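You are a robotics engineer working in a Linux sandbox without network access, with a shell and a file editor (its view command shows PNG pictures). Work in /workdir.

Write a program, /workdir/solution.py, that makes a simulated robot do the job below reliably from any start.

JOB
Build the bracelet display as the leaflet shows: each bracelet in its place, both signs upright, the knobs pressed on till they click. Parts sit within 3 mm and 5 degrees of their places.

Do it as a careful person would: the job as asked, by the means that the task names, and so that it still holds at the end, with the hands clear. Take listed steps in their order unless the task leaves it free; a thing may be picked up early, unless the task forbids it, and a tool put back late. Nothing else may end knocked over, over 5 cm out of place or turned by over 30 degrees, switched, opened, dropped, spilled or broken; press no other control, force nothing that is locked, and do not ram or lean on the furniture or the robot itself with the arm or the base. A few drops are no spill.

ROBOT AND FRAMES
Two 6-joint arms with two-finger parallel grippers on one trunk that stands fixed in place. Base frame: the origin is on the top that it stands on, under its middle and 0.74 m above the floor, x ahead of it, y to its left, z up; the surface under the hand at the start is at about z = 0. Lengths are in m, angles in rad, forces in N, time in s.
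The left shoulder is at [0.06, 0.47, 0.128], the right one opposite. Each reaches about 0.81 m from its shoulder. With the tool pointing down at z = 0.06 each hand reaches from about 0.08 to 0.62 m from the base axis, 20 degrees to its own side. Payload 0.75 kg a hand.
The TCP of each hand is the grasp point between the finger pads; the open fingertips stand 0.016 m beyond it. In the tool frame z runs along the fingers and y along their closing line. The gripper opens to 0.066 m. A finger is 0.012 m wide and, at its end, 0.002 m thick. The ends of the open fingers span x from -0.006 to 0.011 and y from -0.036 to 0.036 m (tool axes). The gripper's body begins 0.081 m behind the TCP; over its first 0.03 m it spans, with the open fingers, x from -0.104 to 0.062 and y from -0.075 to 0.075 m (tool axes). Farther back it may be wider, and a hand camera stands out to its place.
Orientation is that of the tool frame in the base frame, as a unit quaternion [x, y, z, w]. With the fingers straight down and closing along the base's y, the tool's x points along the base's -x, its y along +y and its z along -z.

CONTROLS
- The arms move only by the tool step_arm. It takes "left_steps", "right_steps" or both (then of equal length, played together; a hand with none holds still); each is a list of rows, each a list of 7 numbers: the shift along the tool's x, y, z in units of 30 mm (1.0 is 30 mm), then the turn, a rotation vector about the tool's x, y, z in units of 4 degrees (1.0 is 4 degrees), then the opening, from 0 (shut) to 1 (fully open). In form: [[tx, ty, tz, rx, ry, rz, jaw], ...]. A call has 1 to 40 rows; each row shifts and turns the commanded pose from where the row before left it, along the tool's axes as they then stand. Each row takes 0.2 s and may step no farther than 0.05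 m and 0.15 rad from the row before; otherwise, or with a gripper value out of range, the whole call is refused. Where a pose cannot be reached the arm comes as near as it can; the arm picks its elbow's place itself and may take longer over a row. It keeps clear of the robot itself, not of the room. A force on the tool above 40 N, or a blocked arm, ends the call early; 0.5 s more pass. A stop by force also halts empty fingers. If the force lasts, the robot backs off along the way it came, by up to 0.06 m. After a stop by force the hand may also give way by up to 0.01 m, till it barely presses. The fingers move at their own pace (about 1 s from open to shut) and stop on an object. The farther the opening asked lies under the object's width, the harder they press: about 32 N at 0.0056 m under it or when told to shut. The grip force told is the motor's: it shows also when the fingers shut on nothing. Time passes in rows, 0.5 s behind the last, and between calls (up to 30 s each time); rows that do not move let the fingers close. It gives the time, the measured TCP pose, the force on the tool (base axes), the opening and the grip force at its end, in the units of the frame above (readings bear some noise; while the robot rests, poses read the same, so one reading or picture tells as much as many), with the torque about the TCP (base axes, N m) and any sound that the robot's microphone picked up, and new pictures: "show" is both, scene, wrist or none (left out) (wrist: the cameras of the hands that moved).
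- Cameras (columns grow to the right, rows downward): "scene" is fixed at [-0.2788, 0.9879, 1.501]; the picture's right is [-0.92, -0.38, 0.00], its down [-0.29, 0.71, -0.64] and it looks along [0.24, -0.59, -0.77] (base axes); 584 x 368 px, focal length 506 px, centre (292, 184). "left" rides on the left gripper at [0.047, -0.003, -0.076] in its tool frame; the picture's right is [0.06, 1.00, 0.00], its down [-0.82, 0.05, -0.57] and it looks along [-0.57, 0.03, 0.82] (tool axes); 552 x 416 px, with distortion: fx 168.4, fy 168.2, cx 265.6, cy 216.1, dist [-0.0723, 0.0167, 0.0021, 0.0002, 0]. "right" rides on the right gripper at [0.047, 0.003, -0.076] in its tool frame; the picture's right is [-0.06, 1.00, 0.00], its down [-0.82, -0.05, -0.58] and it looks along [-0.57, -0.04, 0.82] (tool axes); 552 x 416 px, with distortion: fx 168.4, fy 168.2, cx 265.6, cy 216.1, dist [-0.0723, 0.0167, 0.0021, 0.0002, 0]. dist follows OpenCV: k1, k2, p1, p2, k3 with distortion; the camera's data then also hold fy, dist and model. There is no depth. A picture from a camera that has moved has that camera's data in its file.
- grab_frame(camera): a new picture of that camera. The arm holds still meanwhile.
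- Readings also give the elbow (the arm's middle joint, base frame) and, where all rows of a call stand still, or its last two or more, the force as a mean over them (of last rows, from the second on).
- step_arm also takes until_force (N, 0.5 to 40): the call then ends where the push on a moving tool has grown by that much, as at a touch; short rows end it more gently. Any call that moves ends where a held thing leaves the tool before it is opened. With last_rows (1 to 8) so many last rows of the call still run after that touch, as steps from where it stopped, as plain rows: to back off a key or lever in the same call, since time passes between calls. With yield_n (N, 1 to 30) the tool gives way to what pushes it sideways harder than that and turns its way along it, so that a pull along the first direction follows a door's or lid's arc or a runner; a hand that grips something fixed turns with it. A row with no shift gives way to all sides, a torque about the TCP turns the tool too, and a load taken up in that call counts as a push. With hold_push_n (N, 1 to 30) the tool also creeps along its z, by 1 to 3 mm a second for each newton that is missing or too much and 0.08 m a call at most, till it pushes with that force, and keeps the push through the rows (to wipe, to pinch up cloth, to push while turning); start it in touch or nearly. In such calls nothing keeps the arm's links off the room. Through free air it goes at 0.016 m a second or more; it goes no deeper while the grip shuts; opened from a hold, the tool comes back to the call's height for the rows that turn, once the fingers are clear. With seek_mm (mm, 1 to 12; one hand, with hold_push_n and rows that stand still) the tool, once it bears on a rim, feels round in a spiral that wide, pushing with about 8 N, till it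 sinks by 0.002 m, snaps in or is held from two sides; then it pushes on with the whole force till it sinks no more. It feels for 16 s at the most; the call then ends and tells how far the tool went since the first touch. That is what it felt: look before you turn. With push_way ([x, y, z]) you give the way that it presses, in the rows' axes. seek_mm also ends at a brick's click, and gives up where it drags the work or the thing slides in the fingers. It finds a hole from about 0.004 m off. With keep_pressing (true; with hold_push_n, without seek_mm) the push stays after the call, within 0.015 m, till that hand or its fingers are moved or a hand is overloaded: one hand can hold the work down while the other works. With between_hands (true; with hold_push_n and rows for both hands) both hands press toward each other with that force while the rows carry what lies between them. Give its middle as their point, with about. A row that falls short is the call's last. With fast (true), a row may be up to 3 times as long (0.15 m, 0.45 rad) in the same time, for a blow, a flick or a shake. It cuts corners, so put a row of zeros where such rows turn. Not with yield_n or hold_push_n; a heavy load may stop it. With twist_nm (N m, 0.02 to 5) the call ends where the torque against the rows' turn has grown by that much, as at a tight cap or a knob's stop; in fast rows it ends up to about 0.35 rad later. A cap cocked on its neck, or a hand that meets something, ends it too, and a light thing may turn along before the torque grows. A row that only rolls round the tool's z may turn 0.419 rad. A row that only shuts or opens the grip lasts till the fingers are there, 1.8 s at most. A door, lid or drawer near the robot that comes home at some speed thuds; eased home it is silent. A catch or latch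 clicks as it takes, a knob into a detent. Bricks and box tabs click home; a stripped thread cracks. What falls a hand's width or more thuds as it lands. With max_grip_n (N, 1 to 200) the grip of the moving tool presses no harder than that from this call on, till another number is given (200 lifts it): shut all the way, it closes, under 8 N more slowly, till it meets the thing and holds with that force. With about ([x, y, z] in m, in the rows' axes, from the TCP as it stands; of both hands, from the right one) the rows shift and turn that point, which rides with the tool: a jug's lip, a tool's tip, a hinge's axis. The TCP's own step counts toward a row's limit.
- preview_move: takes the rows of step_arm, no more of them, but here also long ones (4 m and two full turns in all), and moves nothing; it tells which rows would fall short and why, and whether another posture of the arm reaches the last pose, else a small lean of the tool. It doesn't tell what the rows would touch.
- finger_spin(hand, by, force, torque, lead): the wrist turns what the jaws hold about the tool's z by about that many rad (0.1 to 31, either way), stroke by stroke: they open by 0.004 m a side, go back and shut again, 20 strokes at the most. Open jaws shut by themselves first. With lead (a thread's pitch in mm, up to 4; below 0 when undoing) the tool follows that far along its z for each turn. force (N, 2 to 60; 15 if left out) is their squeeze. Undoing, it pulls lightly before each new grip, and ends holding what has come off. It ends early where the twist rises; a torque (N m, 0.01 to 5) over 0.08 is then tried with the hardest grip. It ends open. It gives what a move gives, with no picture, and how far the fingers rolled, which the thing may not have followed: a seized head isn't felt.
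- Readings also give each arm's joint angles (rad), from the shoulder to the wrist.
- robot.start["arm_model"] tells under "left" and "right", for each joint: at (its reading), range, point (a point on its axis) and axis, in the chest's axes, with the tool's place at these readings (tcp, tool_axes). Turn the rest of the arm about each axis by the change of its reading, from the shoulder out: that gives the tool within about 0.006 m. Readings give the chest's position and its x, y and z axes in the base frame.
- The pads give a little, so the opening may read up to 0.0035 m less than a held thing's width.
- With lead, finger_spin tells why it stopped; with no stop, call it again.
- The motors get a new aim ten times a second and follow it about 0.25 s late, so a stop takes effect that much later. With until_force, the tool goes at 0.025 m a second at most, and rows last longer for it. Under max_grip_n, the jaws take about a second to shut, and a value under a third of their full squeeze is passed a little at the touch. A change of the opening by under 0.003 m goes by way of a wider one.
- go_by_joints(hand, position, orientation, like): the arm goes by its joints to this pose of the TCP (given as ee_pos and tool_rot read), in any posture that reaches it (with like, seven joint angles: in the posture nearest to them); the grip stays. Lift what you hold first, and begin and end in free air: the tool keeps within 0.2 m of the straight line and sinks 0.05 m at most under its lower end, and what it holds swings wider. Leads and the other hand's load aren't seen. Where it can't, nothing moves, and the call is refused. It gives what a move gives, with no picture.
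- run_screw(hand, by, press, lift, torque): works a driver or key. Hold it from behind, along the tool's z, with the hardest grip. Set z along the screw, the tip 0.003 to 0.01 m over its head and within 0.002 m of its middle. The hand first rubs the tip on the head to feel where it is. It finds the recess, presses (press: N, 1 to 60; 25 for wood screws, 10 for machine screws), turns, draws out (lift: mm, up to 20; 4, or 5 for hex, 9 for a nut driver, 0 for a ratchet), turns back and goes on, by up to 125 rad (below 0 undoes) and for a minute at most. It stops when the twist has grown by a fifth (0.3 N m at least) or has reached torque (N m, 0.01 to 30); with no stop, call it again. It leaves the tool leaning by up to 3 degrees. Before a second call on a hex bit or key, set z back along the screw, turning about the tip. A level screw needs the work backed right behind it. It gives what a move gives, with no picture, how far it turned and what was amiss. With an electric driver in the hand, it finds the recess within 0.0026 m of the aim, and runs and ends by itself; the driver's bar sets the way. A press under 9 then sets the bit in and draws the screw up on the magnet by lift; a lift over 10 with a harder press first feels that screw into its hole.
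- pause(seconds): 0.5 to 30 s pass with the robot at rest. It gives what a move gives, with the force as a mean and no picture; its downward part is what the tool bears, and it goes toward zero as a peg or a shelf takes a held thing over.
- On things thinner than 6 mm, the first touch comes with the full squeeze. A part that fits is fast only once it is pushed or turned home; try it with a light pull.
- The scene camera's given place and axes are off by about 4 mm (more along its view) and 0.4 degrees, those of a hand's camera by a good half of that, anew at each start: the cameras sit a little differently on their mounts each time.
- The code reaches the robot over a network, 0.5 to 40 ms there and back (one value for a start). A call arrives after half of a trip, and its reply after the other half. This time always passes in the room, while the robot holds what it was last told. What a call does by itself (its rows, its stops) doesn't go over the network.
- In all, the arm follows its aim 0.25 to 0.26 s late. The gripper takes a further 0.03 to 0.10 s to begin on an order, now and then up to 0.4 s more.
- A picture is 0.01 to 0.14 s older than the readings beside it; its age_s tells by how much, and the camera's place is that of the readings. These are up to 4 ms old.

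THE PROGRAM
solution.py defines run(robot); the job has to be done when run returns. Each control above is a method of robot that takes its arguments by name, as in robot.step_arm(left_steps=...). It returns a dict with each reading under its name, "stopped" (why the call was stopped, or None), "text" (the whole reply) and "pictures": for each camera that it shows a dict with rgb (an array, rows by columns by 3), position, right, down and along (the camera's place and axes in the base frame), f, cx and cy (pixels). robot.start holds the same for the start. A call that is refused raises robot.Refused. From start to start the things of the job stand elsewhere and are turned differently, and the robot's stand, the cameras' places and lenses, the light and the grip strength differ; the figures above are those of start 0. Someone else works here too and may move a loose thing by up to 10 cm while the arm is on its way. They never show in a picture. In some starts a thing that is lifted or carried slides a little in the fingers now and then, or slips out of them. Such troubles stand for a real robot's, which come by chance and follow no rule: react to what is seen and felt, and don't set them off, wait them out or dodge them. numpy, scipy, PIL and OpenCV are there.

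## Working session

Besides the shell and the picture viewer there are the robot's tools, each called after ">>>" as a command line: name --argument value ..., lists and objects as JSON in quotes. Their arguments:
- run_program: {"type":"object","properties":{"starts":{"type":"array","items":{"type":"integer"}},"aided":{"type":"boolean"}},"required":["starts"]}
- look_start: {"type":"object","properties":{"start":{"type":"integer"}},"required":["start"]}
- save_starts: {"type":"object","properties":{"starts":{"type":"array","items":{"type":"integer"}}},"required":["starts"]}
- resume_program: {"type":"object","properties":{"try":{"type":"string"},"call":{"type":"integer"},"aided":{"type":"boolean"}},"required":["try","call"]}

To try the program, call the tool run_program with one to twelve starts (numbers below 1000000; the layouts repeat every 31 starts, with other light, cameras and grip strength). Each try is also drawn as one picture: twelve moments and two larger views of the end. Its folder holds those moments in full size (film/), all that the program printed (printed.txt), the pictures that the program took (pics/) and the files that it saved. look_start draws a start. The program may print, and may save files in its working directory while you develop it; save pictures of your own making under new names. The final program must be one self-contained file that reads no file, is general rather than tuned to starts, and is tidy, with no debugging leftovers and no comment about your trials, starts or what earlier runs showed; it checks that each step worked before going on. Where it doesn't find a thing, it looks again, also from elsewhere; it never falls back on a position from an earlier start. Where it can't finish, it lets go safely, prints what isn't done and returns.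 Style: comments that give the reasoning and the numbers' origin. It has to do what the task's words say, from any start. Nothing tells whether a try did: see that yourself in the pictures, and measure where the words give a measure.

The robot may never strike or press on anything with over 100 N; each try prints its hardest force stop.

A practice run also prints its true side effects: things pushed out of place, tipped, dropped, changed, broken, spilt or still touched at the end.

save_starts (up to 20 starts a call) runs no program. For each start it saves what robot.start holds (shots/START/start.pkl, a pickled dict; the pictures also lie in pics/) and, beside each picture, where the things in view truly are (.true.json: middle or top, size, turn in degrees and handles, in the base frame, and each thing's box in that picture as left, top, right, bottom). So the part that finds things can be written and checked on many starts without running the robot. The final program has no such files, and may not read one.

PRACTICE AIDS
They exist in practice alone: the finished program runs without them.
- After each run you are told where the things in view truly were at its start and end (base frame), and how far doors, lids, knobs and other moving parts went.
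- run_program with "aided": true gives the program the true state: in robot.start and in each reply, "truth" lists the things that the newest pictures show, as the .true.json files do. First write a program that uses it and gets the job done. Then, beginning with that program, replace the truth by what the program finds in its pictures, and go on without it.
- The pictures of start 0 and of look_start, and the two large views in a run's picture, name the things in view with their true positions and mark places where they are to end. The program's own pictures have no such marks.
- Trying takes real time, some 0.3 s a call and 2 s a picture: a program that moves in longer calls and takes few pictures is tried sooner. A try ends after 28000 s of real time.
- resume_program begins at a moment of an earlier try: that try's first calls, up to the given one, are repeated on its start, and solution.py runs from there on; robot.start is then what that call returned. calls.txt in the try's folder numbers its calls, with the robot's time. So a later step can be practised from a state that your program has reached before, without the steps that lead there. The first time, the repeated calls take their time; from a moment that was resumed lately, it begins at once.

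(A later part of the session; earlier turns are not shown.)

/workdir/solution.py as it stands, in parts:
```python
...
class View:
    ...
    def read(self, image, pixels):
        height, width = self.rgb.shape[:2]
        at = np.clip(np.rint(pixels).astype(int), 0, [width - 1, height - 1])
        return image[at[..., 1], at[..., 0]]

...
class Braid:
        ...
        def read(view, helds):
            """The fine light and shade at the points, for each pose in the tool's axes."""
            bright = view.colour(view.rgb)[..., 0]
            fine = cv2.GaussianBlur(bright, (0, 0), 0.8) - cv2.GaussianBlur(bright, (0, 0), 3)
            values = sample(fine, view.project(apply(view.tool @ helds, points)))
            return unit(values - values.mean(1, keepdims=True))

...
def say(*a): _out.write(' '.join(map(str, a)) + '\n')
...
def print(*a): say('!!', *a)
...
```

```bash
cd /workdir && cat src/22_ringfit.py && sed -n 260,480p src/25_parts.py
```

```text
# The mean outline of a braid (mm); it is as if it began a little under the table.
RING = hoop([(23, 2.6), (23, 12.6), (25, 16.6), (28.6, 16.6), (30.7, 12.6), (30.7, 2.6), (28.6, -1.4), (25, -1.4)])
KNOT_ANGLES = np.arange(0, 360, 1.0) * DEG
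# Every braid has 14 waves, with the knot in the middle of one. This is the light and shade of a wave (%) in pictures from above:
# the rows go across the cord, inwards, and the columns along it.
WAVE = np.array([[11, -14, -44, 9, 24, 19, 3, -7], [4, -26, -47, 3, 19, 23, 18, 6], [3, -25, -33, 1, 13, 12, 15, 14],
                 [9, -18, -21, 6, 13, -4, 2, 13], [13, -2, 1, 16, 12, -23, -23, 5], [15, 16, 23, 23, 6, -36, -41, -4],
                 [19, 26, 28, 17, -5, -39, -44, -2], [21, 25, 20, 4, -6, -28, -37, 1], [15, 15, 7, -4, 1, -11, -25, 1]])


def fit_ring(views, pose, paint, others, reach):
    """Centre a bracelet in the plane of this pose and turn its x to the knot, if that shows. Gives the pose, and how clear it is.

    A braid has no clean outline, and the white and grey ones differ from the table mostly by their texture. So the look
    of ring and background is learnt on the spot, and the silhouette is moved to where the pixels look most like ring.
    On the display, its roll and each bracelet under it are backgrounds of their own.
    """
    cell = 0.6 * MM
    half = int((0.046 + reach) / cell)
    plane = grid([-half, -half], [half + 1, half + 1], 1) * cell + 9 * MM * UP
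    radius = np.hypot(plane[..., 0], plane[..., 1])
    stack = [other for other in others if np.linalg.norm((other.pose - pose)[:2, 3]) < 20 * MM]

    def blur(image, size):
        return cv2.GaussianBlur(image, (0, 0), size * MM / cell)

    hidden = [view.covered(others) for view in views]
    for reach in (reach, reach / 2, 2 * MM):
        steps = int(reach / cell)
        places, knots, clearness = 0, 0, []
        for view, covered in zip(views, hidden):
            pixels = view.project(apply(pose, plane))
            shown = view.shows(pixels, covered, pose[2, 3] + 18 * MM)
            colour = blur(view.colour(sample(view.rgb, pixels)), 0.4)
            texture = np.log(blur(np.abs(blur(colour[..., 0], 0.3) - blur(colour[..., 0], 1.45)), 1.3) + 0.008)
            looks = np.dstack([colour, texture])
            ring = sample(view.mask(RING, pose).astype(np.float32), pixels)
            near = blur(ring, 1.5)
            inside, outside = shown & (near > 0.7), shown & (near < 0.1) & (radius < 0.048)
            foreign = [shown & (other.paint.match(colour) > 0.2) if isinstance(other, Bracelet) else
                       (sample(view.mask(other.hull(), other.pose), pixels) > 0) & (near < 0.3) & (radius < 0.03) for other in stack]
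            rest = ~np.any(foreign + [~shown], 0)
            inside &= rest & (paint.rough | (paint.match(colour) > 0.3))
            backgrounds = [likelihood(looks, among) for among in foreign + [outside & rest] if among.sum() > 100]
            if min(inside.sum(), (outside & rest).sum()) < 300:
                continue
            odds = blur(likelihood(looks, inside) - np.max(backgrounds, 0), 0.5)
            evidence = np.float32(np.tanh(odds / 2) * shown)
            places = places + cv2.matchTemplate(evidence, ring[steps:-steps, steps:-steps], cv2.TM_CCORR)
            beyond = evidence * (near < 0.3)
            knots = knots + cv2.filter2D(beyond, -1, np.float32(radius < 5.5 * MM)[half - 10:half + 11, half - 10:half + 11])
            clearness.append((evidence[inside].mean() - evidence[outside].mean()) / 2)
        if not clearness:
            return pose, 0.0
        places = cv2.resize(places, None, fx=3, fy=3, interpolation=cv2.INTER_CUBIC)
        row, column = (np.array(np.unravel_index(places.argmax(), places.shape)) - 1) / 3 - steps
        pose = pose @ shift(column * cell, row * cell)
    circle = [half + column, half + row] + 33 * MM / cell * np.c_[np.cos(KNOT_ANGLES), np.sin(KNOT_ANGLES)]
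    knots = sample(knots, circle[None])[0] * (cell / MM) ** 2 / len(clearness)
    angle = KNOT_ANGLES[knots.argmax()]
    lead = knots.max() - knots[np.abs(wrap(KNOT_ANGLES - angle)) > 20 * DEG].max()      # mm² more than anywhere else
    weights = np.maximum(knots - knots.max() + 15, 0) * (np.abs(wrap(KNOT_ANGLES - angle)) < 12 * DEG)
    angle += weights @ wrap(KNOT_ANGLES - angle) / weights.sum()
    return pose @ turn(2, angle * (lead > 12)), np.mean(clearness)


def likelihood(looks, among):
    """Log density of each pixel's looks under a heavy-tailed bell that is fitted to the chosen pixels."""
    chosen = looks[among]
    spread = np.cov(chosen.T) + np.diag([0.05, 0.006, 0.008, 0.1]) ** 2
    gaps = looks - chosen.mean(0)
    return -0.5 * np.log(np.linalg.det(spread)) - 6 * np.log1p(((gaps @ np.linalg.inv(spread)) * gaps).sum(-1) / 8)


class Cord:
    """Points on a bracelet, at these angles round it and round the ellipse that fills RING's section."""

    def __init__(self, around, section):
        around, section = (a.ravel() * DEG for a in np.meshgrid(around, section))
        outwards = np.c_[np.cos(around), np.sin(around), 0 * around]
        across, up = np.cos(section)[:, None], np.sin(section)[:, None] * UP
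        self.points, self.normals = (outwards * (27 + 3.5 * across) + 7.6 * UP + 8 * up) * MM, unit(2 * outwards * across + up)

    def in_sight(self, view, pose, others, facing=0.5):
        points, eye = apply(pose, self.points), apply(inverse(pose), view.pose[:3, 3])
        return (((self.normals * unit(eye - self.points)).sum(1) > facing)
                & view.shows(view.project(points), view.covered(others), points[:, 2]))


def fit_waves(views, pose, others):
    """Set a bracelet's pose right by its waves, within 2.5 mm and half a wave. They tell its turn to half a degree, where the
    knot may be 4 degrees out. From above they correlate by 0.65 or more; if they don't show, the pose stays."""
    cord = Cord(np.arange(4, 108) * 360 / 112, np.arange(30, 151, 15))      # all but the knot's wave
    shown = [cord.in_sight(view, pose, others, 0.35).reshape(-1, 8).all(1) for view in views]
    if np.sum(shown) < 25:
        return pose
    pattern = unit(np.concatenate([np.repeat(WAVE, 13, 0)[waves] for waves in shown]).ravel())
    sights = [(view, cv2.GaussianBlur(view.colour(view.rgb)[..., 0], (0, 0), 0.6), cord.points[np.repeat(waves, 8)])
              for view, waves in zip(views, shown) if waves.any()]
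    found = pose
    for step in (1, 0.25):
        x, y, yaw = (a.ravel() * step for a in np.meshgrid(np.arange(-2, 3) * MM, np.arange(-2, 3) * MM, np.arange(-4, 5) * 2.7 * DEG))
        poses = found @ flat(x, y, yaw)
        waves = np.hstack([sample(bright, view.project(apply(poses, points))) for view, bright, points in sights]).reshape(-1, 8)
        scores = unit((waves - waves.mean(1, keepdims=True)).reshape(len(poses), -1)) @ pattern
        found = poses[scores.argmax()]
    return found if scores.max() > 0.55 else pose


class Braid:
    """The pattern of a bracelet in the fingers. Its outline can't tell a slide towards the camera from one across; this can."""

    CORD = Cord(np.arange(0, 360, 2.5), np.arange(-45, 226, 18))

    def __init__(self, view, held, others):
        self.first, self.held, self.shown = view, held, self.CORD.in_sight(view, view.tool @ held, others)

    def follow(self, view, others):
        """The pose, slid and swivelled between the pads, in which the pattern shows best; and its correlation."""
        held, points = self.held, self.CORD.points[self.shown & self.CORD.in_sight(view, view.tool @ self.held, others)]
        if len(points) < 50:
            return held, 0.0

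        def read(view, helds):
            """The fine light and shade at the points, for each pose in the tool's axes."""
            bright = view.colour(view.rgb)[..., 0]
            fine = cv2.GaussianBlur(bright, (0, 0), 0.8) - cv2.GaussianBlur(bright, (0, 0), 3)
            values = sample(fine, view.project(apply(view.tool @ helds, points)))
            return unit(values - values.mean(1, keepdims=True))

        pattern = read(self.first, held[None])[0]
        for step, count in ((1.5, 8), (0.5, 3)):      # mm
            x, z = (a.ravel() * step for a in np.meshgrid(*[np.arange(-count, count + 1)] * 2))
            best = []
            for swivel in np.arange(-2, 3) * 3 * step:
                helds = shift(x * MM, 0, z * MM) @ shift(*TIP) @ turn(1, swivel * DEG) @ shift(*-TIP) @ held
                scores = read(view, helds) @ pattern - 0.002 * (np.hypot(x, z) + abs(swivel))
                best.append((scores.max(), helds[scores.argmax()]))
            score, held = max(best, key=lambda item: item[0])
        return held, score
    solids = [Solid(0, 75, radius=18), Solid(0, 97, radius=5)]
    falls = [shift(-38 * MM, 0, 18 * MM) @ turn(1, np.pi / 2)]
    tipping = [Grip(40, 36, opening, leans=TIPPING, beyond=4) for opening in (60, 44)]
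    # In slices as high as a bracelet, since only those above a bracelet can hide it.
    HULL = [lathe([(18, z), (18, z + 18)]) for z in (0, 18, 36)] + [lathe([(18, 54), (18, 69), (12.3, 76)])] + faces[0][0][1:]

    def __init__(self, peg):
        super().__init__("display roll", peg, 22)

    def hull(self):
        return self.HULL

    def patterns(self):
        on_side = [(18, rectangle(66, 30), rectangle(115, 50, 12))], YAWS[:12]
        return super().patterns() + [on_side] * (self.taken_from is not None)

    def guesses(self, pose):
        return [pose] + [pose @ turn(2, yaw) @ self.falls[0] for yaw in (0, np.pi) if self.taken_from is not None]

    def measure(self, views, pose, others, reach, spreads=None):
        """On its side, four fifths of its outline fit with its ends swapped; so each look from two sides tries that too."""
        swapped = [pose @ shift(z=76 * MM) @ turn(0, np.pi)] * int(len(views) > 1 and tilt(pose) > 45 * DEG)
        return max((Thing.measure(self, views, way, others, reach, spreads) for way in [pose] + swapped), key=lambda fit: fit[1])


class Bracelet(Part):
    """x points to its knot."""

    # From outside, where the open fingers barely pass, and not on the knot; or, to get it out of a corner, by its cord.
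    # There the inner finger's back would come down on the cord if it leant by more than 24 degrees.
    grips = [Grip(4, 62, 66, within=45, back=22),
             *(Grip(6, 8, 26, within=60, leans=range(-24, 25, 12), aside=aside) for aside in (27, -27))]
    grips[0].dislike[::2] += 2      # to the pads it has twelve corners, one at the knot; held by two of them it may turn
    turns = [0]
    stencils = [(9, annuli((24, 30)), annuli((0, 14), (40, 48)))]
    solids = [Solid(0, 18, radius=32), Solid(3, 15, radius=6, x=33)]
    HULL = hoop([(22, 0), (22, 18), (33, 18), (33, 0)], 12) + [solids[1].hull]

    def __init__(self, colour, peg, layer, knot):
        low = 18 * layer
        super().__init__(colour + " bracelet", peg @ flat(0, 0, (180 + knot) * DEG, low * MM), 97 - low)
        self.paint, self.braid = CORDS[colour], None
        self.share = (0.45, 0.55, 0.7)[layer]      # the lower ones may yet be dragged by a millimetre when the next is set right
        self.faces = [(RING, self.paint)]

    def hull(self):
        return self.HULL

    def measure(self, views, pose, others, reach, spreads=None):
        found, clearness = fit_ring(views, pose, self.paint, others, reach)
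        # On the display its knot is half hidden among others: a small turn is the measure's error, a large one a mistake.
        if spreads is self.seated_spreads and not 7 * DEG < abs(heading(inverse(pose) @ found)) < 25 * DEG:
            found[:3, :3] = pose[:3, :3]
        if spreads in (self.spreads, self.seated_spreads):      # these looks are from above
            found = fit_waves(views, found, others)
        circle = apply(found, lathe([(27, 9), (27, 15)], 60))
        shade = 0 if spreads is None else 1      # in a search it has to be told from the others; later the hand's shadow is on it
        matches = np.concatenate([view.read(self.paint.map(view, shade), pixels[view.shows(pixels, view.covered(others), circle[:, 2])])
                                  for view in views for pixels in [view.project(circle)]] + [[0]])
        # Only its better lit half tells its colour. Shadows on the bare table are up to 0.55 clear, bracelets 0.85 or more.
        return found, np.mean(matches[matches >= np.median(matches)]) * np.clip((clearness - 0.5) / 0.35, 0, 1)

    def measure_held(self, view, held, others, lifted):
        """From so near its outline is too ragged to go by; its pattern tells how it has slid."""
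        if lifted:
            slid, likeness = self.braid.follow(view, others)
            held = slid if likeness > 0.4 else held
        self.braid = Braid(view, held, others)
        return held


class Bar(Part):
    """x runs along it. It is held by the rails on its top, so that the fingers stay clear of whatever it lies on. They open
    less than it is wide, and go right down to its top: the rails are only 11 mm high, and it may slide by 8."""

    PLACE, SLOT = (flat(14 * MM, 0, np.pi / 2, z * MM) for z in (100, 110))
    grips, turns = [Grip(8.5, 13, 23, within=0, lean=(0, 17))], [0, 12]
    paint = WALNUT
    faces = [([box((-82.5, 82.5), y, (0, 7.7)) for y in ((-14.1, -6), (6, 14.1))] + [box((-39, 39), (-6.7, 6.7), (7, 18.7))]
              + [box(x, (-7, 7), (0, 7.7)) for x in ((-82.5, -68), (-56, 56), (68, 82.5))]
              + [piece + [x * MM, 0, 0] for x in (-62, 62) for piece in hoop([(5.5, 0), (5.5, 7.7), (9, 7.7), (9, 0)], 10)], WALNUT)]
    stencils, yaws = [(12, rectangle(156, 22), rectangle(175, 40, 12))], np.arange(0, 180, 4) * DEG
    solids = [Solid(0, 8, 165, 28.4), Solid(0, 19, 78, 13.4)]
    spreads = [LOOSE]
    astray = 2.2 * MM      # it catches on the pins' steps, and there it has only so much play

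    def __init__(self):
        super().__init__("top bar", self.PLACE, 19)

    def guesses(self, pose):
        """It may lie flat, or lean on its rest along its length or across."""
        return [pose @ shift(z=7 * MM) @ turn(0, roll * DEG) @ turn(1, pitch * DEG)
                for roll, pitch in ((0, 0), (0, 10), (0, -10), (30, 0), (-30, 0))]


class Underside(Thing):
    """The flat side of a knob, with its hole. It may be anything from dark to glaring."""

    paint = Paint([(-2, 0.6), (0, 0.3), (0.3, 1.6)])
    faces = [([lathe([(11, 0), (11, 0.1)])], paint), ([lathe([(3.6, 0), (3.6, 0.1)], 16)], Paint([(-3, -1), (0, 0.4), (0.2, 1.6)]))]


class Knob(Part):
    grips = [Grip(4, 22, 40, lean=(-24, 24))]      # at this lean the camera is straight above it
    paint, home = BRASS, 4 * MM
    faces = [([lathe([(11, 0), (11, 14), (9, 18), (6.3, 21)])], BRASS)]
    stencils = [(10, annuli((0, 9)), annuli((17, 26)))]
    solids = [Solid(0, 21, radius=11)]
    falls = [shift(-10 * MM, 0, 11 * MM) @ turn(1, np.pi / 2), shift(z=21 * MM) @ turn(1, np.pi)]
    tipping = [Grip(7, 22, opening, leans=TIPPING, beyond=3) for opening in (44, 30)]

    def __init__(self, peg):
        super().__init__("brass knob", peg @ shift(z=88 * MM), 9)

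    def hull(self):
        return self.faces[0][0]

    def guesses(self, pose):
        fallen = [turn(2, yaw) @ self.falls[0] for yaw in YAWS[::2]] + self.falls[1:]
        return [pose] + [pose @ way for way in fallen if self.taken_from is not None]

    def measure(self, views, pose, others, reach, spreads=None):
        """On its head, its dome mirrors the table and fades from sight. But then its hole shows, darker than the face by 0.85
        or more; a dome's middle is never darker by 0.3. It may lean by 22 degrees, on a facet of its dome."""
        if tilt(pose) < 120 * DEG:
            return super().measure(views, pose, others, reach, spreads)
        pose, _ = Underside(self.name).measure(views, pose, others, reach, [LEVEL, LOOSE] if len(views) > 1 else spreads)
        circles = apply(pose, lathe([(7, 0), (1.8, 0)], 12)).reshape(2, 12, 3)
        face, hole = np.mean([view.colour(sample(view.rgb, view.project(circles)))[..., 0] for view in views], (0, 2))
        return pose, min(face - hole, 1)

    def in_place(self, base):
        """Only its click tells that it is on."""
        return self.mounted

    def measure_held(self, view, held, others, lifted):
        """Its rim fades into what is behind it, but the middle of its yellow is sure. A later slide doesn't show from above."""
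        around, pose = grid([-16 * MM] * 2, [16.1 * MM] * 2, 0.5 * MM), view.tool @ held
        for _ in range(0 if lifted or self.fallen() else 3):
            yellow = view.colour(sample(view.rgb, view.project(apply(pose, 10 * MM * UP) + around)))[..., 2]
            pose = shift(*np.average(around, (0, 1), np.clip(yellow - 0.35, 1e-6, 0.3))) @ pose
        return inverse(view.tool) @ pose


class Sign(Part):
    """It stands upright, with x along its width. Both of its sides are printed. It is held by its edges, if the fingers
    open that far, or by its faces."""

    turns = [0, 12]
    home = 5.5 * MM      # a slot's rails are 9 mm high, the stops at its ends 6 mm
    spreads = [[3 * MM, 3 * MM, 0.7 * MM, 0.005, 0.005, 0.05], LOOSE]
    seated_spreads = [[2 * MM, 0.7 * MM, 0.7 * MM, 0.01, 0.003, 0.01]]

    def __init__(self, name, place, length, height, paint, slots):
        super().__init__(name, place, 9)
        self.paint, self.slots, self.slots_in_turn = paint, slots, itertools.cycle([*slots, place, None])
        self.grips = [Grip(height - 20, length, length + 12, 90, 0)] * (length < 53) + [Grip(height - 18, 3, 18, within=0)]
        self.faces = [([box((-length / 2, length / 2), (-1.5, 1.5), (0, height))], paint)]
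        self.solids, self.size = [Solid(0, height, length, 3)], np.array([length, height]) * MM
        self.middle = shift(z=(height / 2 + 3) * MM)      # of what a slot's rails leave in sight
        self.lettering = None                             # as it is seen in the holder

    def face(self, pose, margin=0):
        """Rows of points, half a millimetre apart, on its printed part and a margin round that."""
        half = self.size / 2 - 7 * MM + margin
        return apply(pose, grid(-half, half, 0.5 * MM)[..., [0, 2, 1]])

    def read(self, view, middle, margin=0):
        """The fine light and dark of its face, in the order of reading; and whether that is along x (1) or against it (-1)."""
        way = int(np.sign(apply(inverse(middle), view.pose[:3, 3])[1]))
        bright = view.colour(sample(view.rgb, view.project(self.face(middle, margin))))[:, ::way, 0]
        return cv2.GaussianBlur(bright, (0, 0), 2) - cv2.GaussianBlur(bright, (0, 0), 6), way

    def find_lettering(self, view, level):
        """Where its lettering shows near this pose: the correlation, the slant, and how far it is off along x."""
        margin, found = np.array([12, 7]) * MM, []
        for slant in np.arange(-10, 11) * DEG:
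            face, way = self.read(view, level @ self.middle @ turn(1, slant), margin)
            _, likeness, _, (column, _) = cv2.minMaxLoc(cv2.matchTemplate(face, self.lettering, cv2.TM_CCOEFF_NORMED))
            found.append((likeness, slant, way * (column * 0.5 * MM - margin[0])))
        return max(found)

    def measure(self, views, pose, others, reach, spreads=None):
        """Once it has been handled, it may have a corner on a slot's stop, which slants it by 5 degrees or more; and it may lean on
        a rail by 4 to 7. An empty slot has edges too, but there the lettering correlates by under 0.45, on the sign by over 0.7."""
        if len(views) == 1 or self.taken_from is None:
            pose, support = super().measure(views, pose, others, reach, spreads)
            if len(views) > 1:      # the first of two is of its face
                self.lettering, _ = self.read(views[0], pose @ self.middle)
            return pose, support
        half = self.size[0] / 2
        level = flat(*pose[:2, 3], heading(pose), pose[2, 3] - abs(pose[2, 0]) * half)
        likeness, slant, off = self.find_lettering(views[0], level)
        slant *= abs(slant) > 2.5 * DEG
        pose = level @ shift(off, 0, abs(slant) * half) @ self.middle @ turn(1, slant) @ inverse(self.middle)
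        fits = [Thing.measure(self, views, pose @ turn(0, lean * DEG), others, reach, spreads) + (lean,) for lean in (0, 6, -6)]
        pose, support, _ = max(fits, key=lambda fit: fit[1] - 0.007 * abs(fit[2]))
        return pose, min(likeness, support + 0.1)      # against the table, half of its outline may fade away

    def in_place(self, base):
        """Level in its slot, it is between the stops, which leave it 1 mm of play. If it leans, its top is over 3 mm aside."""
        off = inverse(base @ self.place) @ self.pose
        return abs(off[2, 0]) < 3 * DEG and abs(apply(off, self.size[1] * UP)[1]) < 2.7 * MM

    def measure_held(self, view, held, others, lifted):
        """Seen edge-on, a false edge would pass for a slide or a turn. A real slide is felt in the slot."""
        return held if lifted else super().measure_held(view, held, others, lifted)


def parts_in_order():
    """The leaflet's steps 2 to 8. Its knots point to the front, turned by so many degrees to the right."""
    left, right = Base.PEGS
    return [Roll(left), Roll(right),
            Bracelet("purple", left, 0, 25), Bracelet("teal", right, 0, -25),
            Bracelet("pink", left, 1, 0), Bracelet("yellow", right, 1, 0),
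            Bracelet("white", left, 2, -25), Bracelet("grey", right, 2, 25),
            Bar(), Knob(left), Knob(right),
            Sign("price sign", flat(-44.5 * MM, 0, np.pi / 2, 22 * MM), 50, 40, CREAM, [Bar.SLOT]),
            Sign("header sign", Bar.SLOT, 70, 50, BLACK, [])]
```

```bash
cd /workdir && cat src/30_arm.py src/40_calibration.py
```

```text
# ------------------------------------------------------------------ an arm

class Interrupted(Exception):
    """A step can't go on as it was planned."""


class Arm:
    """Kinematics and motion. Joint angles are as the motors read them; poses are the true ones."""

    JOINTS = [0, 1, 3, 4, 5, 6]      # the third of the seven listed joints does not move
    COUNT = 0.0015                   # rad: one step of an encoder
    GIVE = np.array([4, 3.5, 3.5, 14, 14, 14]) / 1000      # rad per N m, from how far the joints sag under the arm's weight

    def __init__(self, robot, side):
        self.robot, self.side = robot, side
        start = robot.start
        model = start["arm_model"][side]
        points = np.array(model["point"])
        self.shoulder = points[1] + start["chest position"]
        upper = points[3] - points[1]
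        self.upper, self.fore = np.linalg.norm(upper), np.linalg.norm(points[5] - points[3])
        self.hand = np.linalg.norm(model["tcp"] - points[5])
        self.sign = np.where([1, 0, 0, 1, 0, 1], np.sign(model["axis"][0][2]), 1.0)      # the left arm is mirrored
        waist = self.sign[0] * model["at"][0]
        self.crook = np.arctan2(upper[:2] @ [np.cos(waist), np.sin(waist)], upper[2]) - model["at"][1]
        self.limits = np.array(model["range"])[self.JOINTS]
        self.offsets = np.zeros(6)      # true angles less read ones; calibration finds them
        self.heard = []
        self.take(start)
        # The task's figures for the camera's mount; calibration refines it.
        self.given_mount = shift(47 * MM, 2.9 * MM * self.sign[0], -75.4 * MM)
        self.given_mount[:3, :3] = Rotation.from_matrix(np.array(
            [[-0.06, -0.817, -0.5736], [0.9982, -0.049, -0.0348], [0, -0.5746, 0.8184]])
            * np.outer([1, self.sign[0], 1], [self.sign[0], 1, 1])).as_matrix()
        self.mount = self.given_mount
        self.aim = self.command = self.joints
        self.command_known = False
        self.way = np.ones(6)           # which way each joint was last driven; 0: it is to stay where it is
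        self.learnt = np.zeros((2, 6))  # what the lag has beyond the usual, for each way
        self.jaw, self.parked = 1.0, False
        self.part = self.held = None    # what is in the fingers, and its pose in the tool's axes

    def take(self, reply):
        self.reply = reply
        joints = np.array(reply[self.side + "_joint angles"])[self.JOINTS]
        # The tool's pose is told more finely than the angles (0.1 mm against 1.5 mrad), so it is used to refine them.
        pose = shift(*reply[self.side + "_ee_pos"])
        pose[:3, :3] = Rotation.from_quat(reply[self.side + "_tool_rot"]).as_matrix()
        gaps = difference(self.forward(joints + 1e-6 * np.eye(7, 6, -1)), pose) / np.repeat([0.1 * MM, 0.7e-3], 3)
        slopes = (gaps[1:] - gaps[0]) / 1e-6
        self.joints = joints - np.linalg.solve(slopes @ slopes.T + np.eye(6) / 1.5e-3 ** 2, slopes @ gaps[0])
        self.opening = reply[self.side + "_grip_width"]
        self.heard += [reply["heard"]] if "heard" in reply else []

    def forward(self, angles):
        q = np.moveaxis(angles * self.sign, -1, 0)
        return (shift(*self.shoulder) @ turn(2, q[0]) @ turn(1, q[1] + self.crook) @ shift(z=self.upper)
                @ turn(1, q[2] - self.crook) @ shift(z=self.fore)
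                @ turn(2, q[3]) @ turn(1, q[4]) @ turn(2, q[5]) @ shift(z=self.hand))

    def tool(self, joints=None):
        return self.forward((self.joints if joints is None else joints) + self.offsets)

    def balls(self, joints, opening, load=None):
        """Balls round the hand with its load (given in tool axes), and round the forearm and the upper arm."""
        finger = FINGER_BALLS + [0, opening / 2, 0, 0]
        tool = self.tool(joints)
        hand = moved(tool, np.vstack([finger, finger * [1, -1, 1, 1], PALM_BALLS] + ([] if load is None else [load])))
        upper_arm = shift(*self.shoulder) @ turn(2, self.sign[0] * joints[..., 0]) @ turn(1, joints[..., 1] + self.crook)
        elbow, wrist = apply(upper_arm, self.upper * UP), apply(tool, -self.hand * UP)
        links = [np.insert(a + share * (b - a), 3, 0.04, -1)      # in the pictures the links are under 8 cm thick
                 for a, b in ((wrist, elbow), (elbow, self.shoulder)) for share in (0.2, 0.4, 0.6, 0.8, 1)]
        return hand, np.stack(links[:5], -2), np.stack(links[5:], -2)

    def solve(self, pose):
        """Joints (elbow up) for the pose(s), and the room left to the nearest limit in rad; below 0: out of reach."""
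        wrist = pose[..., :3, 3] - self.hand * pose[..., :3, 2] - self.shoulder
        waist, radius = np.arctan2(wrist[..., 1], wrist[..., 0]), np.hypot(wrist[..., 0], wrist[..., 1])
        cosine = ((wrist ** 2).sum(-1) - self.upper ** 2 - self.fore ** 2) / (2 * self.upper * self.fore)
        bend = np.arccos(np.clip(cosine, -1, 1))
        rise = np.arctan2(radius, wrist[..., 2]) - np.arctan2(self.fore * np.sin(bend), self.upper + self.fore * np.cos(bend))
        rest = turn(1, -rise - bend) @ turn(2, -waist) @ pose
        joints = self.sign * np.stack([waist, rise - self.crook, bend + self.crook, np.arctan2(rest[..., 1, 2], rest[..., 0, 2]),
                                       np.arccos(np.clip(rest[..., 2, 2], -1, 1)), np.arctan2(rest[..., 2, 1], -rest[..., 2, 0])], -1)
        joints = joints - self.offsets
        room = np.minimum(joints - self.limits[:, 0], self.limits[:, 1] - joints).min(-1) - 0.06      # 0.06: the largest lag
        # A nearly straight elbow or wrist turns small moves into wide swings.
        room = np.minimum(room, np.minimum((np.where(cosine < 1, bend, 1 - cosine) - 0.4) / 3, joints[..., 4] - 0.3))
        return joints, np.minimum(room, 1.9 - np.abs(joints[..., 3]))

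    def raised(self, joints, height, inwards=0.0):
        """The posture with the tool that much higher; drawn in towards the shoulder as far as is asked, or needed."""
        tool = self.tool(joints)
        for back in np.arange(inwards, 0.2, 0.02):
            found, room = self.solve(shift(*(height * UP - back * unit(tool[:3, 3] - self.shoulder) * [1, 1, 0])) @ tool)
            if room > -0.05 and np.abs(found - joints).max() < 1.5:
                return found
        return joints

    def lag(self, joints, way):
        """How far a command has to lead the joints that are driven this way: sag and friction, as measured in free air."""
        radius = self.upper * np.sin(joints[1] + self.crook) + self.fore * np.sin(joints[1] + joints[2])
        sag = np.array([0, -49 * radius, -5, 0, 0, 0])
        friction = np.array([3, 11 + 17 * radius, 9, 3, 3, 3.5])
        return (sag + way * friction) / 1000 + (self.learnt * [1 + way, 1 - way]).sum(0) / 2

    def rows_to(self, command):
        """The rows that take the commanded pose to these joint angles."""
        for count in itertools.count(int(np.abs(command - self.command).sum() / 0.3) + 1):
            poses = self.forward(np.linspace(self.command, command, count + 1))
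            steps = inverse(poses[:-1]) @ poses[1:]
            shifts, turns = steps[:, :3, 3], Rotation.from_matrix(steps[:, :3, :3]).as_rotvec()
            if np.linalg.norm(shifts, axis=1).max() < 0.045 and np.linalg.norm(turns, axis=1).max() < 0.14:      # a row's limits
                break
        rows = np.c_[shifts / 0.03, turns / (4 * DEG), np.full(count, self.jaw)].tolist()
        self.command = command
        return rows

    def send(self, rows, **options):
        for first in range(0, len(rows), 40):
            try:
                self.take(self.robot.step_arm(**{self.side + "_steps": rows[first:first + 40]}, **options))
                trouble = self.reply["stopped"] or ("short" in self.reply["text"] and "a pose was not reached")
            except self.robot.Refused as refusal:
                trouble = str(refusal)
            if trouble:
                self.lose_command()
                raise Interrupted(trouble)

    def lose_command(self):
        """The robot has moved the commanded pose by itself: guess it, until anchor() sets it anew."""
        self.command = self.joints + (self.lag(self.joints, self.way) + self.lag(self.joints, -self.way)) / 2
        self.command_known = False

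    def anchor(self):
        """Rows are relative; go_by_joints is absolute, so it makes the commanded pose known. Free air only."""
        if not self.command_known:
            pose = self.forward(self.command)
            with contextlib.suppress(self.robot.Refused):      # then the guess has to do until the next time
                self.take(self.robot.go_by_joints(hand=self.side, position=pose[:3, 3].tolist(),
                                                  orientation=Rotation.from_matrix(pose[:3, :3]).as_quat().tolist(),
                                                  like=np.insert(self.command, 2, 0).tolist()))
                self.command_known = not self.reply["stopped"]

    def follow(self, path, still=0, **options):
        """Drive through these joint angles, each joint led by its lag."""
        rows, last, self.aim = [], self.joints, path[-1]
        for joints in path:
            moving = np.abs(joints - last) > self.COUNT
            self.way = np.where(moving, np.sign(joints - last), self.way)
            last = np.where(moving, joints, last)
            rows += self.rows_to(joints + self.lag(joints, self.way))
        self.send(rows + [[0.0] * 6 + [self.jaw]] * still, **options)

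    def line(self, pose, step=0.02, start=None):
        """Joints along the straight line to the pose."""
        start = self.tool() if start is None else start
        way = difference(pose, start)
        count = int(max(np.linalg.norm(way[:3]) / step, np.linalg.norm(way[3:]) / 0.12)) + 1
        joints, room = self.solve(np.array([nudged(start, way * k / count) for k in range(1, count + 1)]))
        if room.min() < -0.05 or np.abs(np.diff(joints, axis=0)).max(initial=0) > 1:
            raise Interrupted("a pose is out of reach")
        return joints

    def rise(self, height):
        """Straight up, as far as the arm reaches."""
        for step in np.diff(np.linspace(0, height, int(height / 0.04) + 2)):
            self.follow(np.linspace(self.joints, self.raised(self.joints, step), 4)[1:])

    def settle(self, pose, point=TIP):
        """Come to rest with this point of the tool within 0.5 mm of its place, and 1.5 mm of its height; gives the error left.

        What is left in free air is lag that wasn't allowed for, and is learnt. Not so at a touch: there the tool stays too high,
        or is pushed up by twice the 7 N that the joints' friction can feign.
        """
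        before, held_up = self.learnt.copy(), 0
        for _ in range(12):
            self.learnt = np.clip(self.learnt + 0.5 * np.array([self.way > 0, self.way < 0]) * (self.aim - self.joints), -0.015, 0.015)
            error = apply(self.tool(), point) - apply(pose, point)
            held_up = held_up + 1 if error[2] > 1.5 * MM else 0
            off = np.hypot(*error[:2]) if abs(error[2]) < 1.5 * MM else np.inf
            touch = held_up == 5 or held_up and self.reply[self.side + "_contact_force"][2] > 14
            if touch:
                self.learnt = before
            if touch or off < 0.5 * MM:
                break
            aim = self.solve(pose)[0]
            if off < 3 * MM:      # the large joints stick, and then jump by 2 mm: they are relieved, and the wrist does the rest
                levers = (apply(self.tool(self.joints + 1e-6 * np.eye(6)[3:5]), point) - apply(self.tool(), point))[:, :2] / 1e-6
                aim[:5] = self.joints[:5] - np.r_[0, 0, 0, np.linalg.solve(levers.T, error[:2])]
                self.way = self.way * (np.abs(aim - self.joints) > self.COUNT)
            self.follow([aim])
        return error

    def press(self, pose, force):
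        """Press straight down from this pose. A command that just lay lower would push outwards too, as the joints give unequally."""
        joints = self.solve(pose)[0]
        levers = (self.tool(joints) - self.tool(joints + 1e-6 * np.eye(6)))[:, 2, 3] / 1e-6
        self.way = np.where(np.abs(levers) > 0.02, np.sign(levers), self.way)
        self.send(self.rows_to(joints + self.lag(joints, self.way) + self.GIVE * levers * force))

    def grip(self, opening):
        """A row that only moves the fingers lasts till they are there."""
        self.jaw = float(np.clip(opening / FULL_OPENING, 0, 1))
        self.send([[0.0] * 6 + [self.jaw]])

    def look(self):
        return View(self.robot.grab_frame(camera=self.side)["pictures"][self.side], self)


# ------------------------------------------------------------------ calibration

class Calibration:
    """Finds each arm's joint offsets and its camera's mount.

    The fingers' outline ties the camera to the tool. The base, a plate of known size that lies flat on the table,
    is the target: seen from several postures, it has to come out at one place.
    """

    def __init__(self, arms):
        self.arms = arms
        self.mounts = {arm: np.zeros(6) for arm in arms}
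        self.places = []         # x, y and yaw of the base; a new one whenever it has been moved
        self.evidence = {}       # by its source: (arm, place, misfit as a function of the arm's values and the base's pose, weight)
        for arm in arms:         # the fingertips lie no more than "some millimetres" from where they are read
            def stray(own, base, arm=arm, joints=arm.joints):
                return (arm.forward(joints + own[:, :6]) - arm.forward(joints))[:, :3, 3]
            self.evidence[arm] = arm, None, stray, np.eye(3) / (4 * MM) ** 2

    def see_fingers(self, view):
        """Fit the mount to the straight edges of the fingers."""
        arm = view.arm
        points, along, outwards = [], [], []
        for side in (-1, 1):
            for a, b, out in FINGER_EDGES:
                count = int(np.linalg.norm(np.subtract(b, a)) / 5) + 4
                points.append((np.linspace(a, b, count) * MM + [0, view.opening / 2, 0]) * [1, side, 1])
                along += [unit(points[-1][-1] - points[-1][0])] * count
                outwards += [out] * count
        points, along, outwards = np.vstack(points), np.array(along), np.array(outwards)

        def seen(step, points):
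            view.pose = nudged(arm.given_mount, step)
            return view.project(points)

        step, spread = self.mounts[arm], np.repeat([2 * MM, 0.2 * DEG], 3)      # the task's figures for the mount's error
        for reach in (16, 12, 8, 5, 3, 3):
            pixels = seen(step, points)
            normals = view.normals(points, along)[1]
            normals *= np.sign(((view.project(points + 1e-4 * outwards) - pixels) * normals).sum(1))[:, None]
            found, merit = view.edges(pixels, normals, reach, BLACK)
            weights = (merit > 0.25) / max(0.3, reach / 6)
            result = least_squares(lambda s: np.r_[((seen(s, points) - found) * normals).sum(1) * weights, s / spread / 2],
                                   step, loss="cauchy", x_scale=spread)
            step = result.x
        if np.mean((np.abs(result.fun[:-6]) < 2) & (merit > 0.25)) > 0.5:      # else the base's pictures alone have to do
            self.evidence[view] = arm, None, lambda own, base: own[:, 6:] - step, result.jac.T @ result.jac / 4
            self.solve()

    def see_base(self, view, fit, place):
        """Add the base's pose as this picture shows it, the same way round as in the others."""
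        turned = np.cos(heading(fit.pose) - self.places[place][2]) < 0
        arm, joints, seen = view.arm, view.joints, inverse(view.pose) @ fit.pose @ turn(2, np.pi * turned)

        def misfit(own, base):
            return difference(arm.forward(joints + own[:, :6]) @ nudged(arm.given_mount, own[:, 6:]) @ seen, base)

        noise = np.diag(np.repeat([0.4 * MM, 1.2e-3], 3) ** 2)      # what the encoders' counts leave open
        self.evidence[view] = arm, place, misfit, np.linalg.inv(fit.doubt() + noise)

    def review(self, base):
        """Fit every picture again, now that the base is known to a few pixels. From farther off, its outline may have caught on
        the edge of its shadow; then the pegs were missed, and only they tell which way round it stands."""
        for place in range(len(self.places)):
            views = [view.update() for view, evidence in self.evidence.items() if evidence[1] == place]
            fits = max(([Fit(base, guess, [view], FREE, 5) for view in views] for guess in base.guesses(flat(*self.places[place]))),
                       key=lambda fits: sum(fit.support for fit in fits))
            self.places[place][2] = heading(fits[0].pose)
            for view, fit in zip(views, fits):
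                self.see_base(view, fit, place)
        self.solve()

    def pictures(self, arm):
        """How many pictures of the base the arm has given."""
        return sum(seer is arm and place is not None for seer, place, _, _ in self.evidence.values())

    def base(self):
        return flat(*self.places[-1])

    def solve(self):
        # The task's 2 to 6 degrees at the tool come mostly from the two rolling joints of the wrist.
        spread = np.tile([0.02, 0.01, 0.01, 0.04, 0.02, 0.04] + [2 * MM] * 3 + [0.2 * DEG] * 3, len(self.arms))
        values = np.concatenate([np.r_[arm.offsets, self.mounts[arm]] for arm in self.arms] + self.places)
        prior = np.diag(np.r_[spread ** -2, np.full(3 * len(self.places), 1e-9)])
        nudges = np.vstack([np.zeros(len(values)), 1e-6 * np.eye(len(values))])
        for _ in range(6):
            matrix, pull = prior.copy(), -prior @ values
            own, places = np.split(values + nudges, [len(spread)], axis=1)
            for arm, place, misfit, weight in self.evidence.values():
                base = None if place is None else flat(*places[:, 3 * place:3 * place + 3].T)
                misfits = misfit(own[:, 12 * self.arms.index(arm):][:, :12], base)
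                slopes = (misfits[1:] - misfits[0]) / 1e-6
                weight = weight / np.sqrt(1 + misfits[0] @ weight @ misfits[0] / 16)      # no picture pulls harder than one of 4 sigma
                matrix += slopes @ weight @ slopes.T
                pull -= slopes @ weight @ misfits[0]
            values = values + np.linalg.solve(matrix, pull)
        for arm, own in zip(self.arms, values[:len(spread)].reshape(-1, 12)):
            arm.offsets, self.mounts[arm], arm.mount = own[:6], own[6:], nudged(arm.given_mount, own[6:])
        self.places = list(values[len(spread):].reshape(-1, 3))
```

```bash
cd /workdir && cat src/50_world.py; awk 'length>136' src/*.py; cat build.py; cat dev/judge.py
```

```text
# ------------------------------------------------------------------ keeping clear

class World:
    """The things that have been found, the clutter that is left over, and ways for the arms between them."""

    MARGIN = 25 * MM      # a hand under way strays from its path by up to half of this
    TRUNK = [Solid(0, 50, radius=55), Solid(0, 100, radius=35), Solid(0, 900, radius=25, x=-5)]
    FOOT = [Solid(0, 30, radius=105), Solid(0, 160, radius=50)]      # of an arm

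    def __init__(self, arms):
        self.arms, self.things, self.clutter, self.not_bare = arms, [], None, None

    def known(self, *but):
        return [thing for thing in self.things if thing.pose is not None and thing not in but]

    def carve(self, views):
        """Clutter is the space up to 6 cm high which no picture shows to be bare table or a known thing. That misses what is low
        and thin, like the bar's rest; so just over the table, the pictures that show a spot vote on whether it is bare."""
        table, low = grid(*WORK_AREA, 0.01).reshape(-1, 3), grid(*WORK_AREA, 5 * MM).reshape(-1, 3) + 6 * MM * UP
        points = np.vstack([table + z * UP for z in np.arange(0.005, 0.06, 0.01)])
        free, seen = np.zeros((2, len(points)), bool)
        votes = np.zeros(len(low))
        for view in views:
            pixels, covered = view.project(points), view.covered(self.known())
            shown = view.shows(pixels)
            strange = cv2.erode(np.uint8(TABLE.map(view) < 0.3) & (covered == 0), np.ones((3, 3), np.uint8))
            free |= shown & (view.read(strange, pixels) == 0)
            seen |= shown
            pixels = view.project(low)
            votes += view.shows(pixels, covered) * np.where(view.read(TABLE.map(view, shade=1), pixels) > 0.3, 1, -1.1)
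        standing = np.logical_and.accumulate((seen & ~free).reshape(-1, len(table))).ravel()
        self.clutter = cKDTree(np.vstack([points[standing], low[votes < 0], [0, 0, -1]]))
        self.not_bare = cKDTree(np.vstack([points[standing], low[votes <= 0]]))      # also what the parts hide

    def gaps(self, arm, joints, opening, load=None, but=(), at_work=False):
        """For each posture, the distance that the arm keeps from each obstacle; the last is the table.

        At work the fingers move slowly and are meant to come close, so their distances count up to fourfold.
        """
        hand, forearm, upper = arm.balls(joints, opening, load)
        both = np.concatenate([hand, forearm], -2)
        low, high = both[..., :2].reshape(-1, 2).min(0), both[..., :2].reshape(-1, 2).max(0)

        weights = np.ones(both.shape[-2])
        if at_work:
            weights[:2 * len(FINGER_BALLS)] = np.tile(np.interp(FINGER_BALLS[:, 2] / MM, [-60, -20, 12], [1.5, 2, 4]), 2)

        def to_solids(solids, pose, balls=both):
            distances = np.min([solid.distance(pose, balls[..., :3]) for solid in solids], 0) - balls[..., 3]
            return (distances * weights[:balls.shape[-2]]).min(-1)

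        def to_balls(others, balls):
            a, b = balls[..., None, :], others[..., None, :, :]
            return (np.linalg.norm(a[..., :3] - b[..., :3], axis=-1) - a[..., 3] - b[..., 3]).min((-1, -2))

        def doubtful(gap):
            """What is only surmised is avoided, but bars the way only from 4 cm deep on."""
            return 5 * MM + np.where(gap > 0, gap, gap / 8)

        # The robot keeps these balls off a point of the arm's foot: there preview_move begins to refuse.
        guard = np.array([(0, side * (opening / MM / 2 + 4), -38, 151) for side in (-1, 1)] + [(-11, 0, -108, 182)]) * MM
        gaps = [to_balls(np.array([[*arm.shoulder[:2], 35 * MM, 0]]), moved(arm.tool(joints), guard)),
                to_balls(upper[..., 1:, :], hand), to_solids(self.TRUNK, np.eye(4)),
                to_solids(self.FOOT, shift(*arm.shoulder[:2]), hand)]
        if not at_work:      # before an arm sets to work, the other one makes way
            other, = (a for a in self.arms if a is not arm)
            gaps.append(to_balls(np.vstack(other.balls(other.joints, other.opening))[::3], both[..., ::2, :]) - 0.04)
        for thing in self.known(*but):
            if isinstance(thing, Leaflet):      # other cards may stand in a row with it
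                wall = -apply(inverse(thing.pose @ turn(1, Leaflet.LEAN)), both[..., :3])[..., 0] - both[..., 3]
                wall = np.maximum(wall.clip(-0.01 if at_work else 3 * MM), both[..., 2] - 0.3)      # it never bars the way
                gaps += [to_solids(thing.solids, thing.pose), doubtful(wall.min(-1))]
            elif np.linalg.norm(thing.pose[:2, 3] - thing.pose[:2, 3].clip(low, high)) < 0.2:
                gaps.append(to_solids(thing.solids, thing.pose))
        if self.clutter is not None:
            distances = self.clutter.query(hand[..., :3], distance_upper_bound=0.08)[0].clip(0, 1) - hand[..., 3] - 5 * MM
            gaps.append(doubtful(np.maximum(distances, distances * weights[:hand.shape[-2]]).min(-1)))
        return np.stack(gaps + [(hand[..., 2] - hand[..., 3]).min(-1)], -1)

    def cost(self, arm, poses, opening, but=()):
        """How ill each tool pose suits the arm: 0 with room all round, infinite out of reach or in a collision."""
        joints, room = arm.solve(poses)
        room, cost = np.where(poses[..., 2, 2] < 0, room, -1), np.full(room.shape, np.inf)      # the fingers never point up
        if (room > 0).any():
            gaps = self.gaps(arm, joints[room > 0], opening, None, but, True)
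            crowding = sum(weight * (np.maximum(1 - gaps[:, :-1] / near, 0) ** 2).sum(-1)
                           for weight, near in ((4, self.MARGIN), (10, 8 * MM)))
            cost[room > 0] = np.where(gaps.min(-1) > 0, crowding + np.maximum(1 - room[room > 0] / 0.3, 0) ** 2, np.inf)
        return cost

    def hides(self, points, eyes):
        """For each eye, whether a thing stands between it and one of the points."""
        rays = np.linspace(points[:, None], eyes, 40)[4:]      # their first 2 cm or so lie in the thing that is looked at
        return np.any([solid.distance(thing.pose, rays) < 2 * MM for thing in self.known() for solid in thing.solids], (0, 1, 2))

    def route(self, arm, goal):
        """Joint angles to pass through: straight if that is clear, else with both ends raised, and drawn in if need be."""
        load = None if arm.part is None else moved(arm.held, np.vstack([solid.balls() for solid in arm.part.solids]))
        best, best_lack = None, np.inf
        ways = [(0, 0)] + [(height, inwards) for inwards in (0, 0.06, 0.12) for height in (0.04, 0.08, 0.13, 0.19)]
        for height, inwards in ways:
            corners = [arm.joints] + [arm.raised(end, height, inwards) for end in (arm.joints, goal) if height] + [goal]
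            path = np.vstack([np.linspace(a, b, int(np.abs(b - a) @ [25, 25, 20, 10, 10, 6]) + 2)      # a posture every 2 cm or so
                              for a, b in zip(corners, corners[1:])])
            gaps = self.gaps(arm, path, arm.opening, load, [arm.part])
            # Near its ends the way may be as narrow as they are.
            tips = arm.tool(path)[:, :3, 3]
            wanted = np.minimum(*(gaps[end] + 0.3 * np.linalg.norm(tips - tips[end], axis=1)[:, None] for end in (0, -1)))
            lacks = (np.minimum(wanted, self.MARGIN) - gaps).max(0).clip(0)
            lack = np.linalg.norm(lacks)
            if lack < best_lack - 1 * MM and lacks.max() < 18 * MM:
                best, best_lack = corners[1:], lack
            if lack < 3 * MM:
                break
        if best is None:
            raise Interrupted("no clear way")
        return best

    def free_spots(self, thing, pose=np.eye(4), count=10):
        """Places on the table with room for the thing in this pose, above all those between the arms."""
        spots = grid((0.1, -0.36), (0.5, 0.22), 0.02).reshape(-1, 3) + 8 * MM * UP
        fixed = [(solid, shift(*arm.shoulder[:2])) for arm in self.arms for solid in self.FOOT] + [(self.TRUNK[0], np.eye(4))]
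        solids = fixed + [(solid, other.pose) for other in self.known(thing) for solid in other.solids]
        room = np.min([solid.distance(pose, spots) for solid, pose in solids] + [self.not_bare.query(spots)[0]], 0)
        room -= np.linalg.norm(apply(pose, np.vstack(thing.hull()))[:, :2], axis=1).max()
        merit = np.where(room > 10 * MM, np.minimum(room, 0.05) - 0.15 * np.abs(spots[:, 1]), -np.inf)
        for _ in range(count):
            if merit.max() > -np.inf:
                spot = spots[merit.argmax()]
                merit[np.linalg.norm(spots - spot, axis=1) < 0.07] = -np.inf
                yield spot[:2]


# ------------------------------------------------------------------ choosing arm and grasp

class Move:
    """One carry: the arm takes the part with this grip, at this yaw and lean, to the goal. That is a pose on the table or,
    if the part is to be fitted into something, one in the base's axes."""

    def __init__(self, cost, hand, index, goal, fitted, final):
        self.cost, (self.arm, self.grip), self.index, self.goal, self.fitted, self.final = cost, hand, index, goal, fitted, final
        self.grasp, self.approach = self.grip.grasps[index], self.grip.approaches[index]


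def plan(world, part, base):
    """The next move towards the part's place. Its first grip is the best; the others are for awkward cases."""
    if part.fallen():
        return tipping_move(world, part)
    move = cheapest_move(world, part, base, part.grips[:1])
    if move.cost > 6 and len(part.grips) > 1:
        move = cheapest_move(world, part, base, part.grips)
    return move


def grasp_costs(world, part, hand, pose, rise=None, among=...):
    """For each of the grip's grasps, or those among them, how ill it suits the arm with the part at this pose, and above that."""
    (arm, grip), up = hand, rise or part.rise(hand[1])
    stops = [(1, 0, grip.grasps), (0.3, up / 2, grip.approaches), (0.15, up, grip.approaches), (0.15, up, grip.grasps)]
    return sum(weight * world.cost(arm, shift(z=z) @ pose @ poses[among], grip.opening, [part]) for weight, z, poses in stops)


def taking_costs(world, part, hand):
    costs = grasp_costs(world, part, hand, part.pose)
    for tried, index in part.failed:
        if tried == hand:
            costs[index] += 1.5
    return costs


def tipping_move(world, part):
    """A part that has fallen over is stood up on the table, a quarter turn at a time. If no hand can come at it low enough
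    for that, it is first carried to where one can. The fingers open less only if it has rolled up against something."""
    hands = list(itertools.product(world.arms, part.tipping))
    spots = list(world.free_spots(part, part.falls[0], 6)) or [part.pose[:2, 3]]
    standing = np.array([flat(*spot, yaw) for spot in spots for yaw in YAWS[::2]])[:, None]
    goals, rest, moves = np.vstack([standing] + [standing @ fall for fall in part.falls]), [np.zeros(len(standing))], []
    for k, fall in enumerate(part.falls):      # what the next quarter turn would cost from there, and 6 for each one to come
        among = [12, 0], [2 * k, 2 * k + 1]
        rest.append(np.min([grasp_costs(world, part, hand, standing @ fall, among=among).min(1) for hand in hands], 0) + 6 * (k + 1))
    for hand in hands:
        takes = taking_costs(world, part, hand) + 8 * part.tipping.index(hand[1])
        among = takes.argmin(0), np.arange(len(TIPPING))      # the best yaw for each lean
        total = takes[among] + grasp_costs(world, part, hand, goals, among=among) + np.concatenate(rest)[:, None]
        goal, lean = np.unravel_index(total.argmin(), total.shape)
        moves.append(Move(total.min(), hand, (among[0][lean], lean), goals[goal, 0], False, False))
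    return min(moves, key=lambda move: move.cost)


def cheapest_move(world, part, base, grips):
    """If no arm can well take the part to its place in one carry, it is first set down where the rest is easy."""
    hands = list(itertools.product(world.arms, grips))

    def costs(pose, rise=None):
        return {hand: grasp_costs(world, part, hand, pose, rise) for hand in hands}

    def carry(hand, take, put, turn_steps):
        """The cheapest grasp where the part is turned by so many steps of YAWS: its cost and its index."""
        total = take + np.roll(put, -turn_steps, 0) + hand[1].dislike
        return total.min(), np.unravel_index(total.argmin(), total.shape)

    takes, puts = {hand: taking_costs(world, part, hand) for hand in hands}, costs(base @ part.place, part.depth + 20 * MM)
    moves = [Move(cost, hand, index, part.place @ turn(2, YAWS[k]), True, True)
             for hand in hands for k in part.turns for cost, index in [carry(hand, takes[hand], puts[hand], k)]]
    if min(move.cost for move in moves) > min(map(np.min, takes.values())) + min(map(np.min, puts.values())) + 3:
        fitted = part.slots is not None
        for stop in part.slots if fitted else [flat(*spot) for spot in world.free_spots(part)]:
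            there = costs(base @ stop if fitted else stop)
            for k in part.turns if fitted else range(len(YAWS)):
                rest = min(carry(hand, np.roll(there[hand], -k, 0), puts[hand], j)[0] for hand in hands for j in part.turns)
                moves += [Move(cost + rest + 2.5, hand, index, stop @ turn(2, YAWS[k]), fitted, False)
                          for hand in hands for cost, index in [carry(hand, takes[hand], there[hand], k)]]
    return min(moves, key=lambda move: move.cost)
import glob,sys
src=''.join(open(f).read() for f in sorted(glob.glob('/workdir/src/*.py')))
open('/workdir/dev/prog.py','w').write(src)
if len(sys.argv)>1:
    open('/workdir/solution.py','w').write(src+(''.join(open(f).read() for f in sys.argv[1:]) if sys.argv[1]!='final' else ''))
"""stdin lines: start | base x y yaw | rollL x y rollR x y | 6 rings x y yaw | bar x y | header x y z yaw | price x y z yaw   (mm, deg)"""
import sys,numpy as np
for l in sys.stdin:
    if not l.strip(): continue
    f=[np.array(p.split(),float) for p in l.split('|')]; b=f[1]; a=np.radians(b[2]+90); R=np.array([[np.cos(a),-np.sin(a)],[np.sin(a),np.cos(a)]])
    P=lambda x,y:b[:2]+R@[x,y]; w=lambda d,m=360:(d+m/2)%m-m/2
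    rolls=f[2].reshape(2,2); pegs=[P(14,62),P(14,-62)]; near=[min(rolls,key=lambda r:np.linalg.norm(r-p)) for p in pegs]
    out=[]; bad=False
    for k,(r,kn) in enumerate(zip(f[3].reshape(6,3),(25,-25,0,0,-25,25))):
        c=r[:2]-3*np.array([np.cos(np.radians(r[2])),np.sin(np.radians(r[2]))]); e=np.linalg.norm(c-(pegs[k%2]+near[k%2])/2); d=w(r[2]-(b[2]+270+kn))
        out.append('%.1f/%d'%(e,d)); bad|=e>3 or abs(d)>5
    rest=[(np.linalg.norm(n-p),0) for n,p in zip(near,pegs)]+[(np.linalg.norm(f[4]-P(14,0)),0)]+[(np.linalg.norm(s[:3]-[*p,z]),w(s[3]-b[2],180)) for s,p,z in((f[5],P(14,0),135),(f[6],P(-44.5,0),42))]
    bad|=any(e>3 or abs(d)>5 for e,d in rest)
    print(int(f[0][0]),'FAIL' if bad else 'ok  ','rings',*out,'| rolls,bar,head,price',*['%.1f/%d'%x for x in rest])
```

```bash
cd /workdir && python3 build.py final && cp solution.py tmp/solution_050.py && python3 -c "
import ast,sys
s=open('solution.py').read(); ast.parse(s); print(len(s.splitlines()),'lines')
import re
print([w for w in ('open(','pickle','truth','imwrite','import os','time.sleep','say(') if w in s])
" && python3 -c "import solution; print(solution.run)" && grep -n -i -E '\b(trial|run [0-9]|start [0-9]|layout|debug|todo)' solution.py
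```

```text
2101 lines
[]
<function run at 0x7fba3332f380>
```

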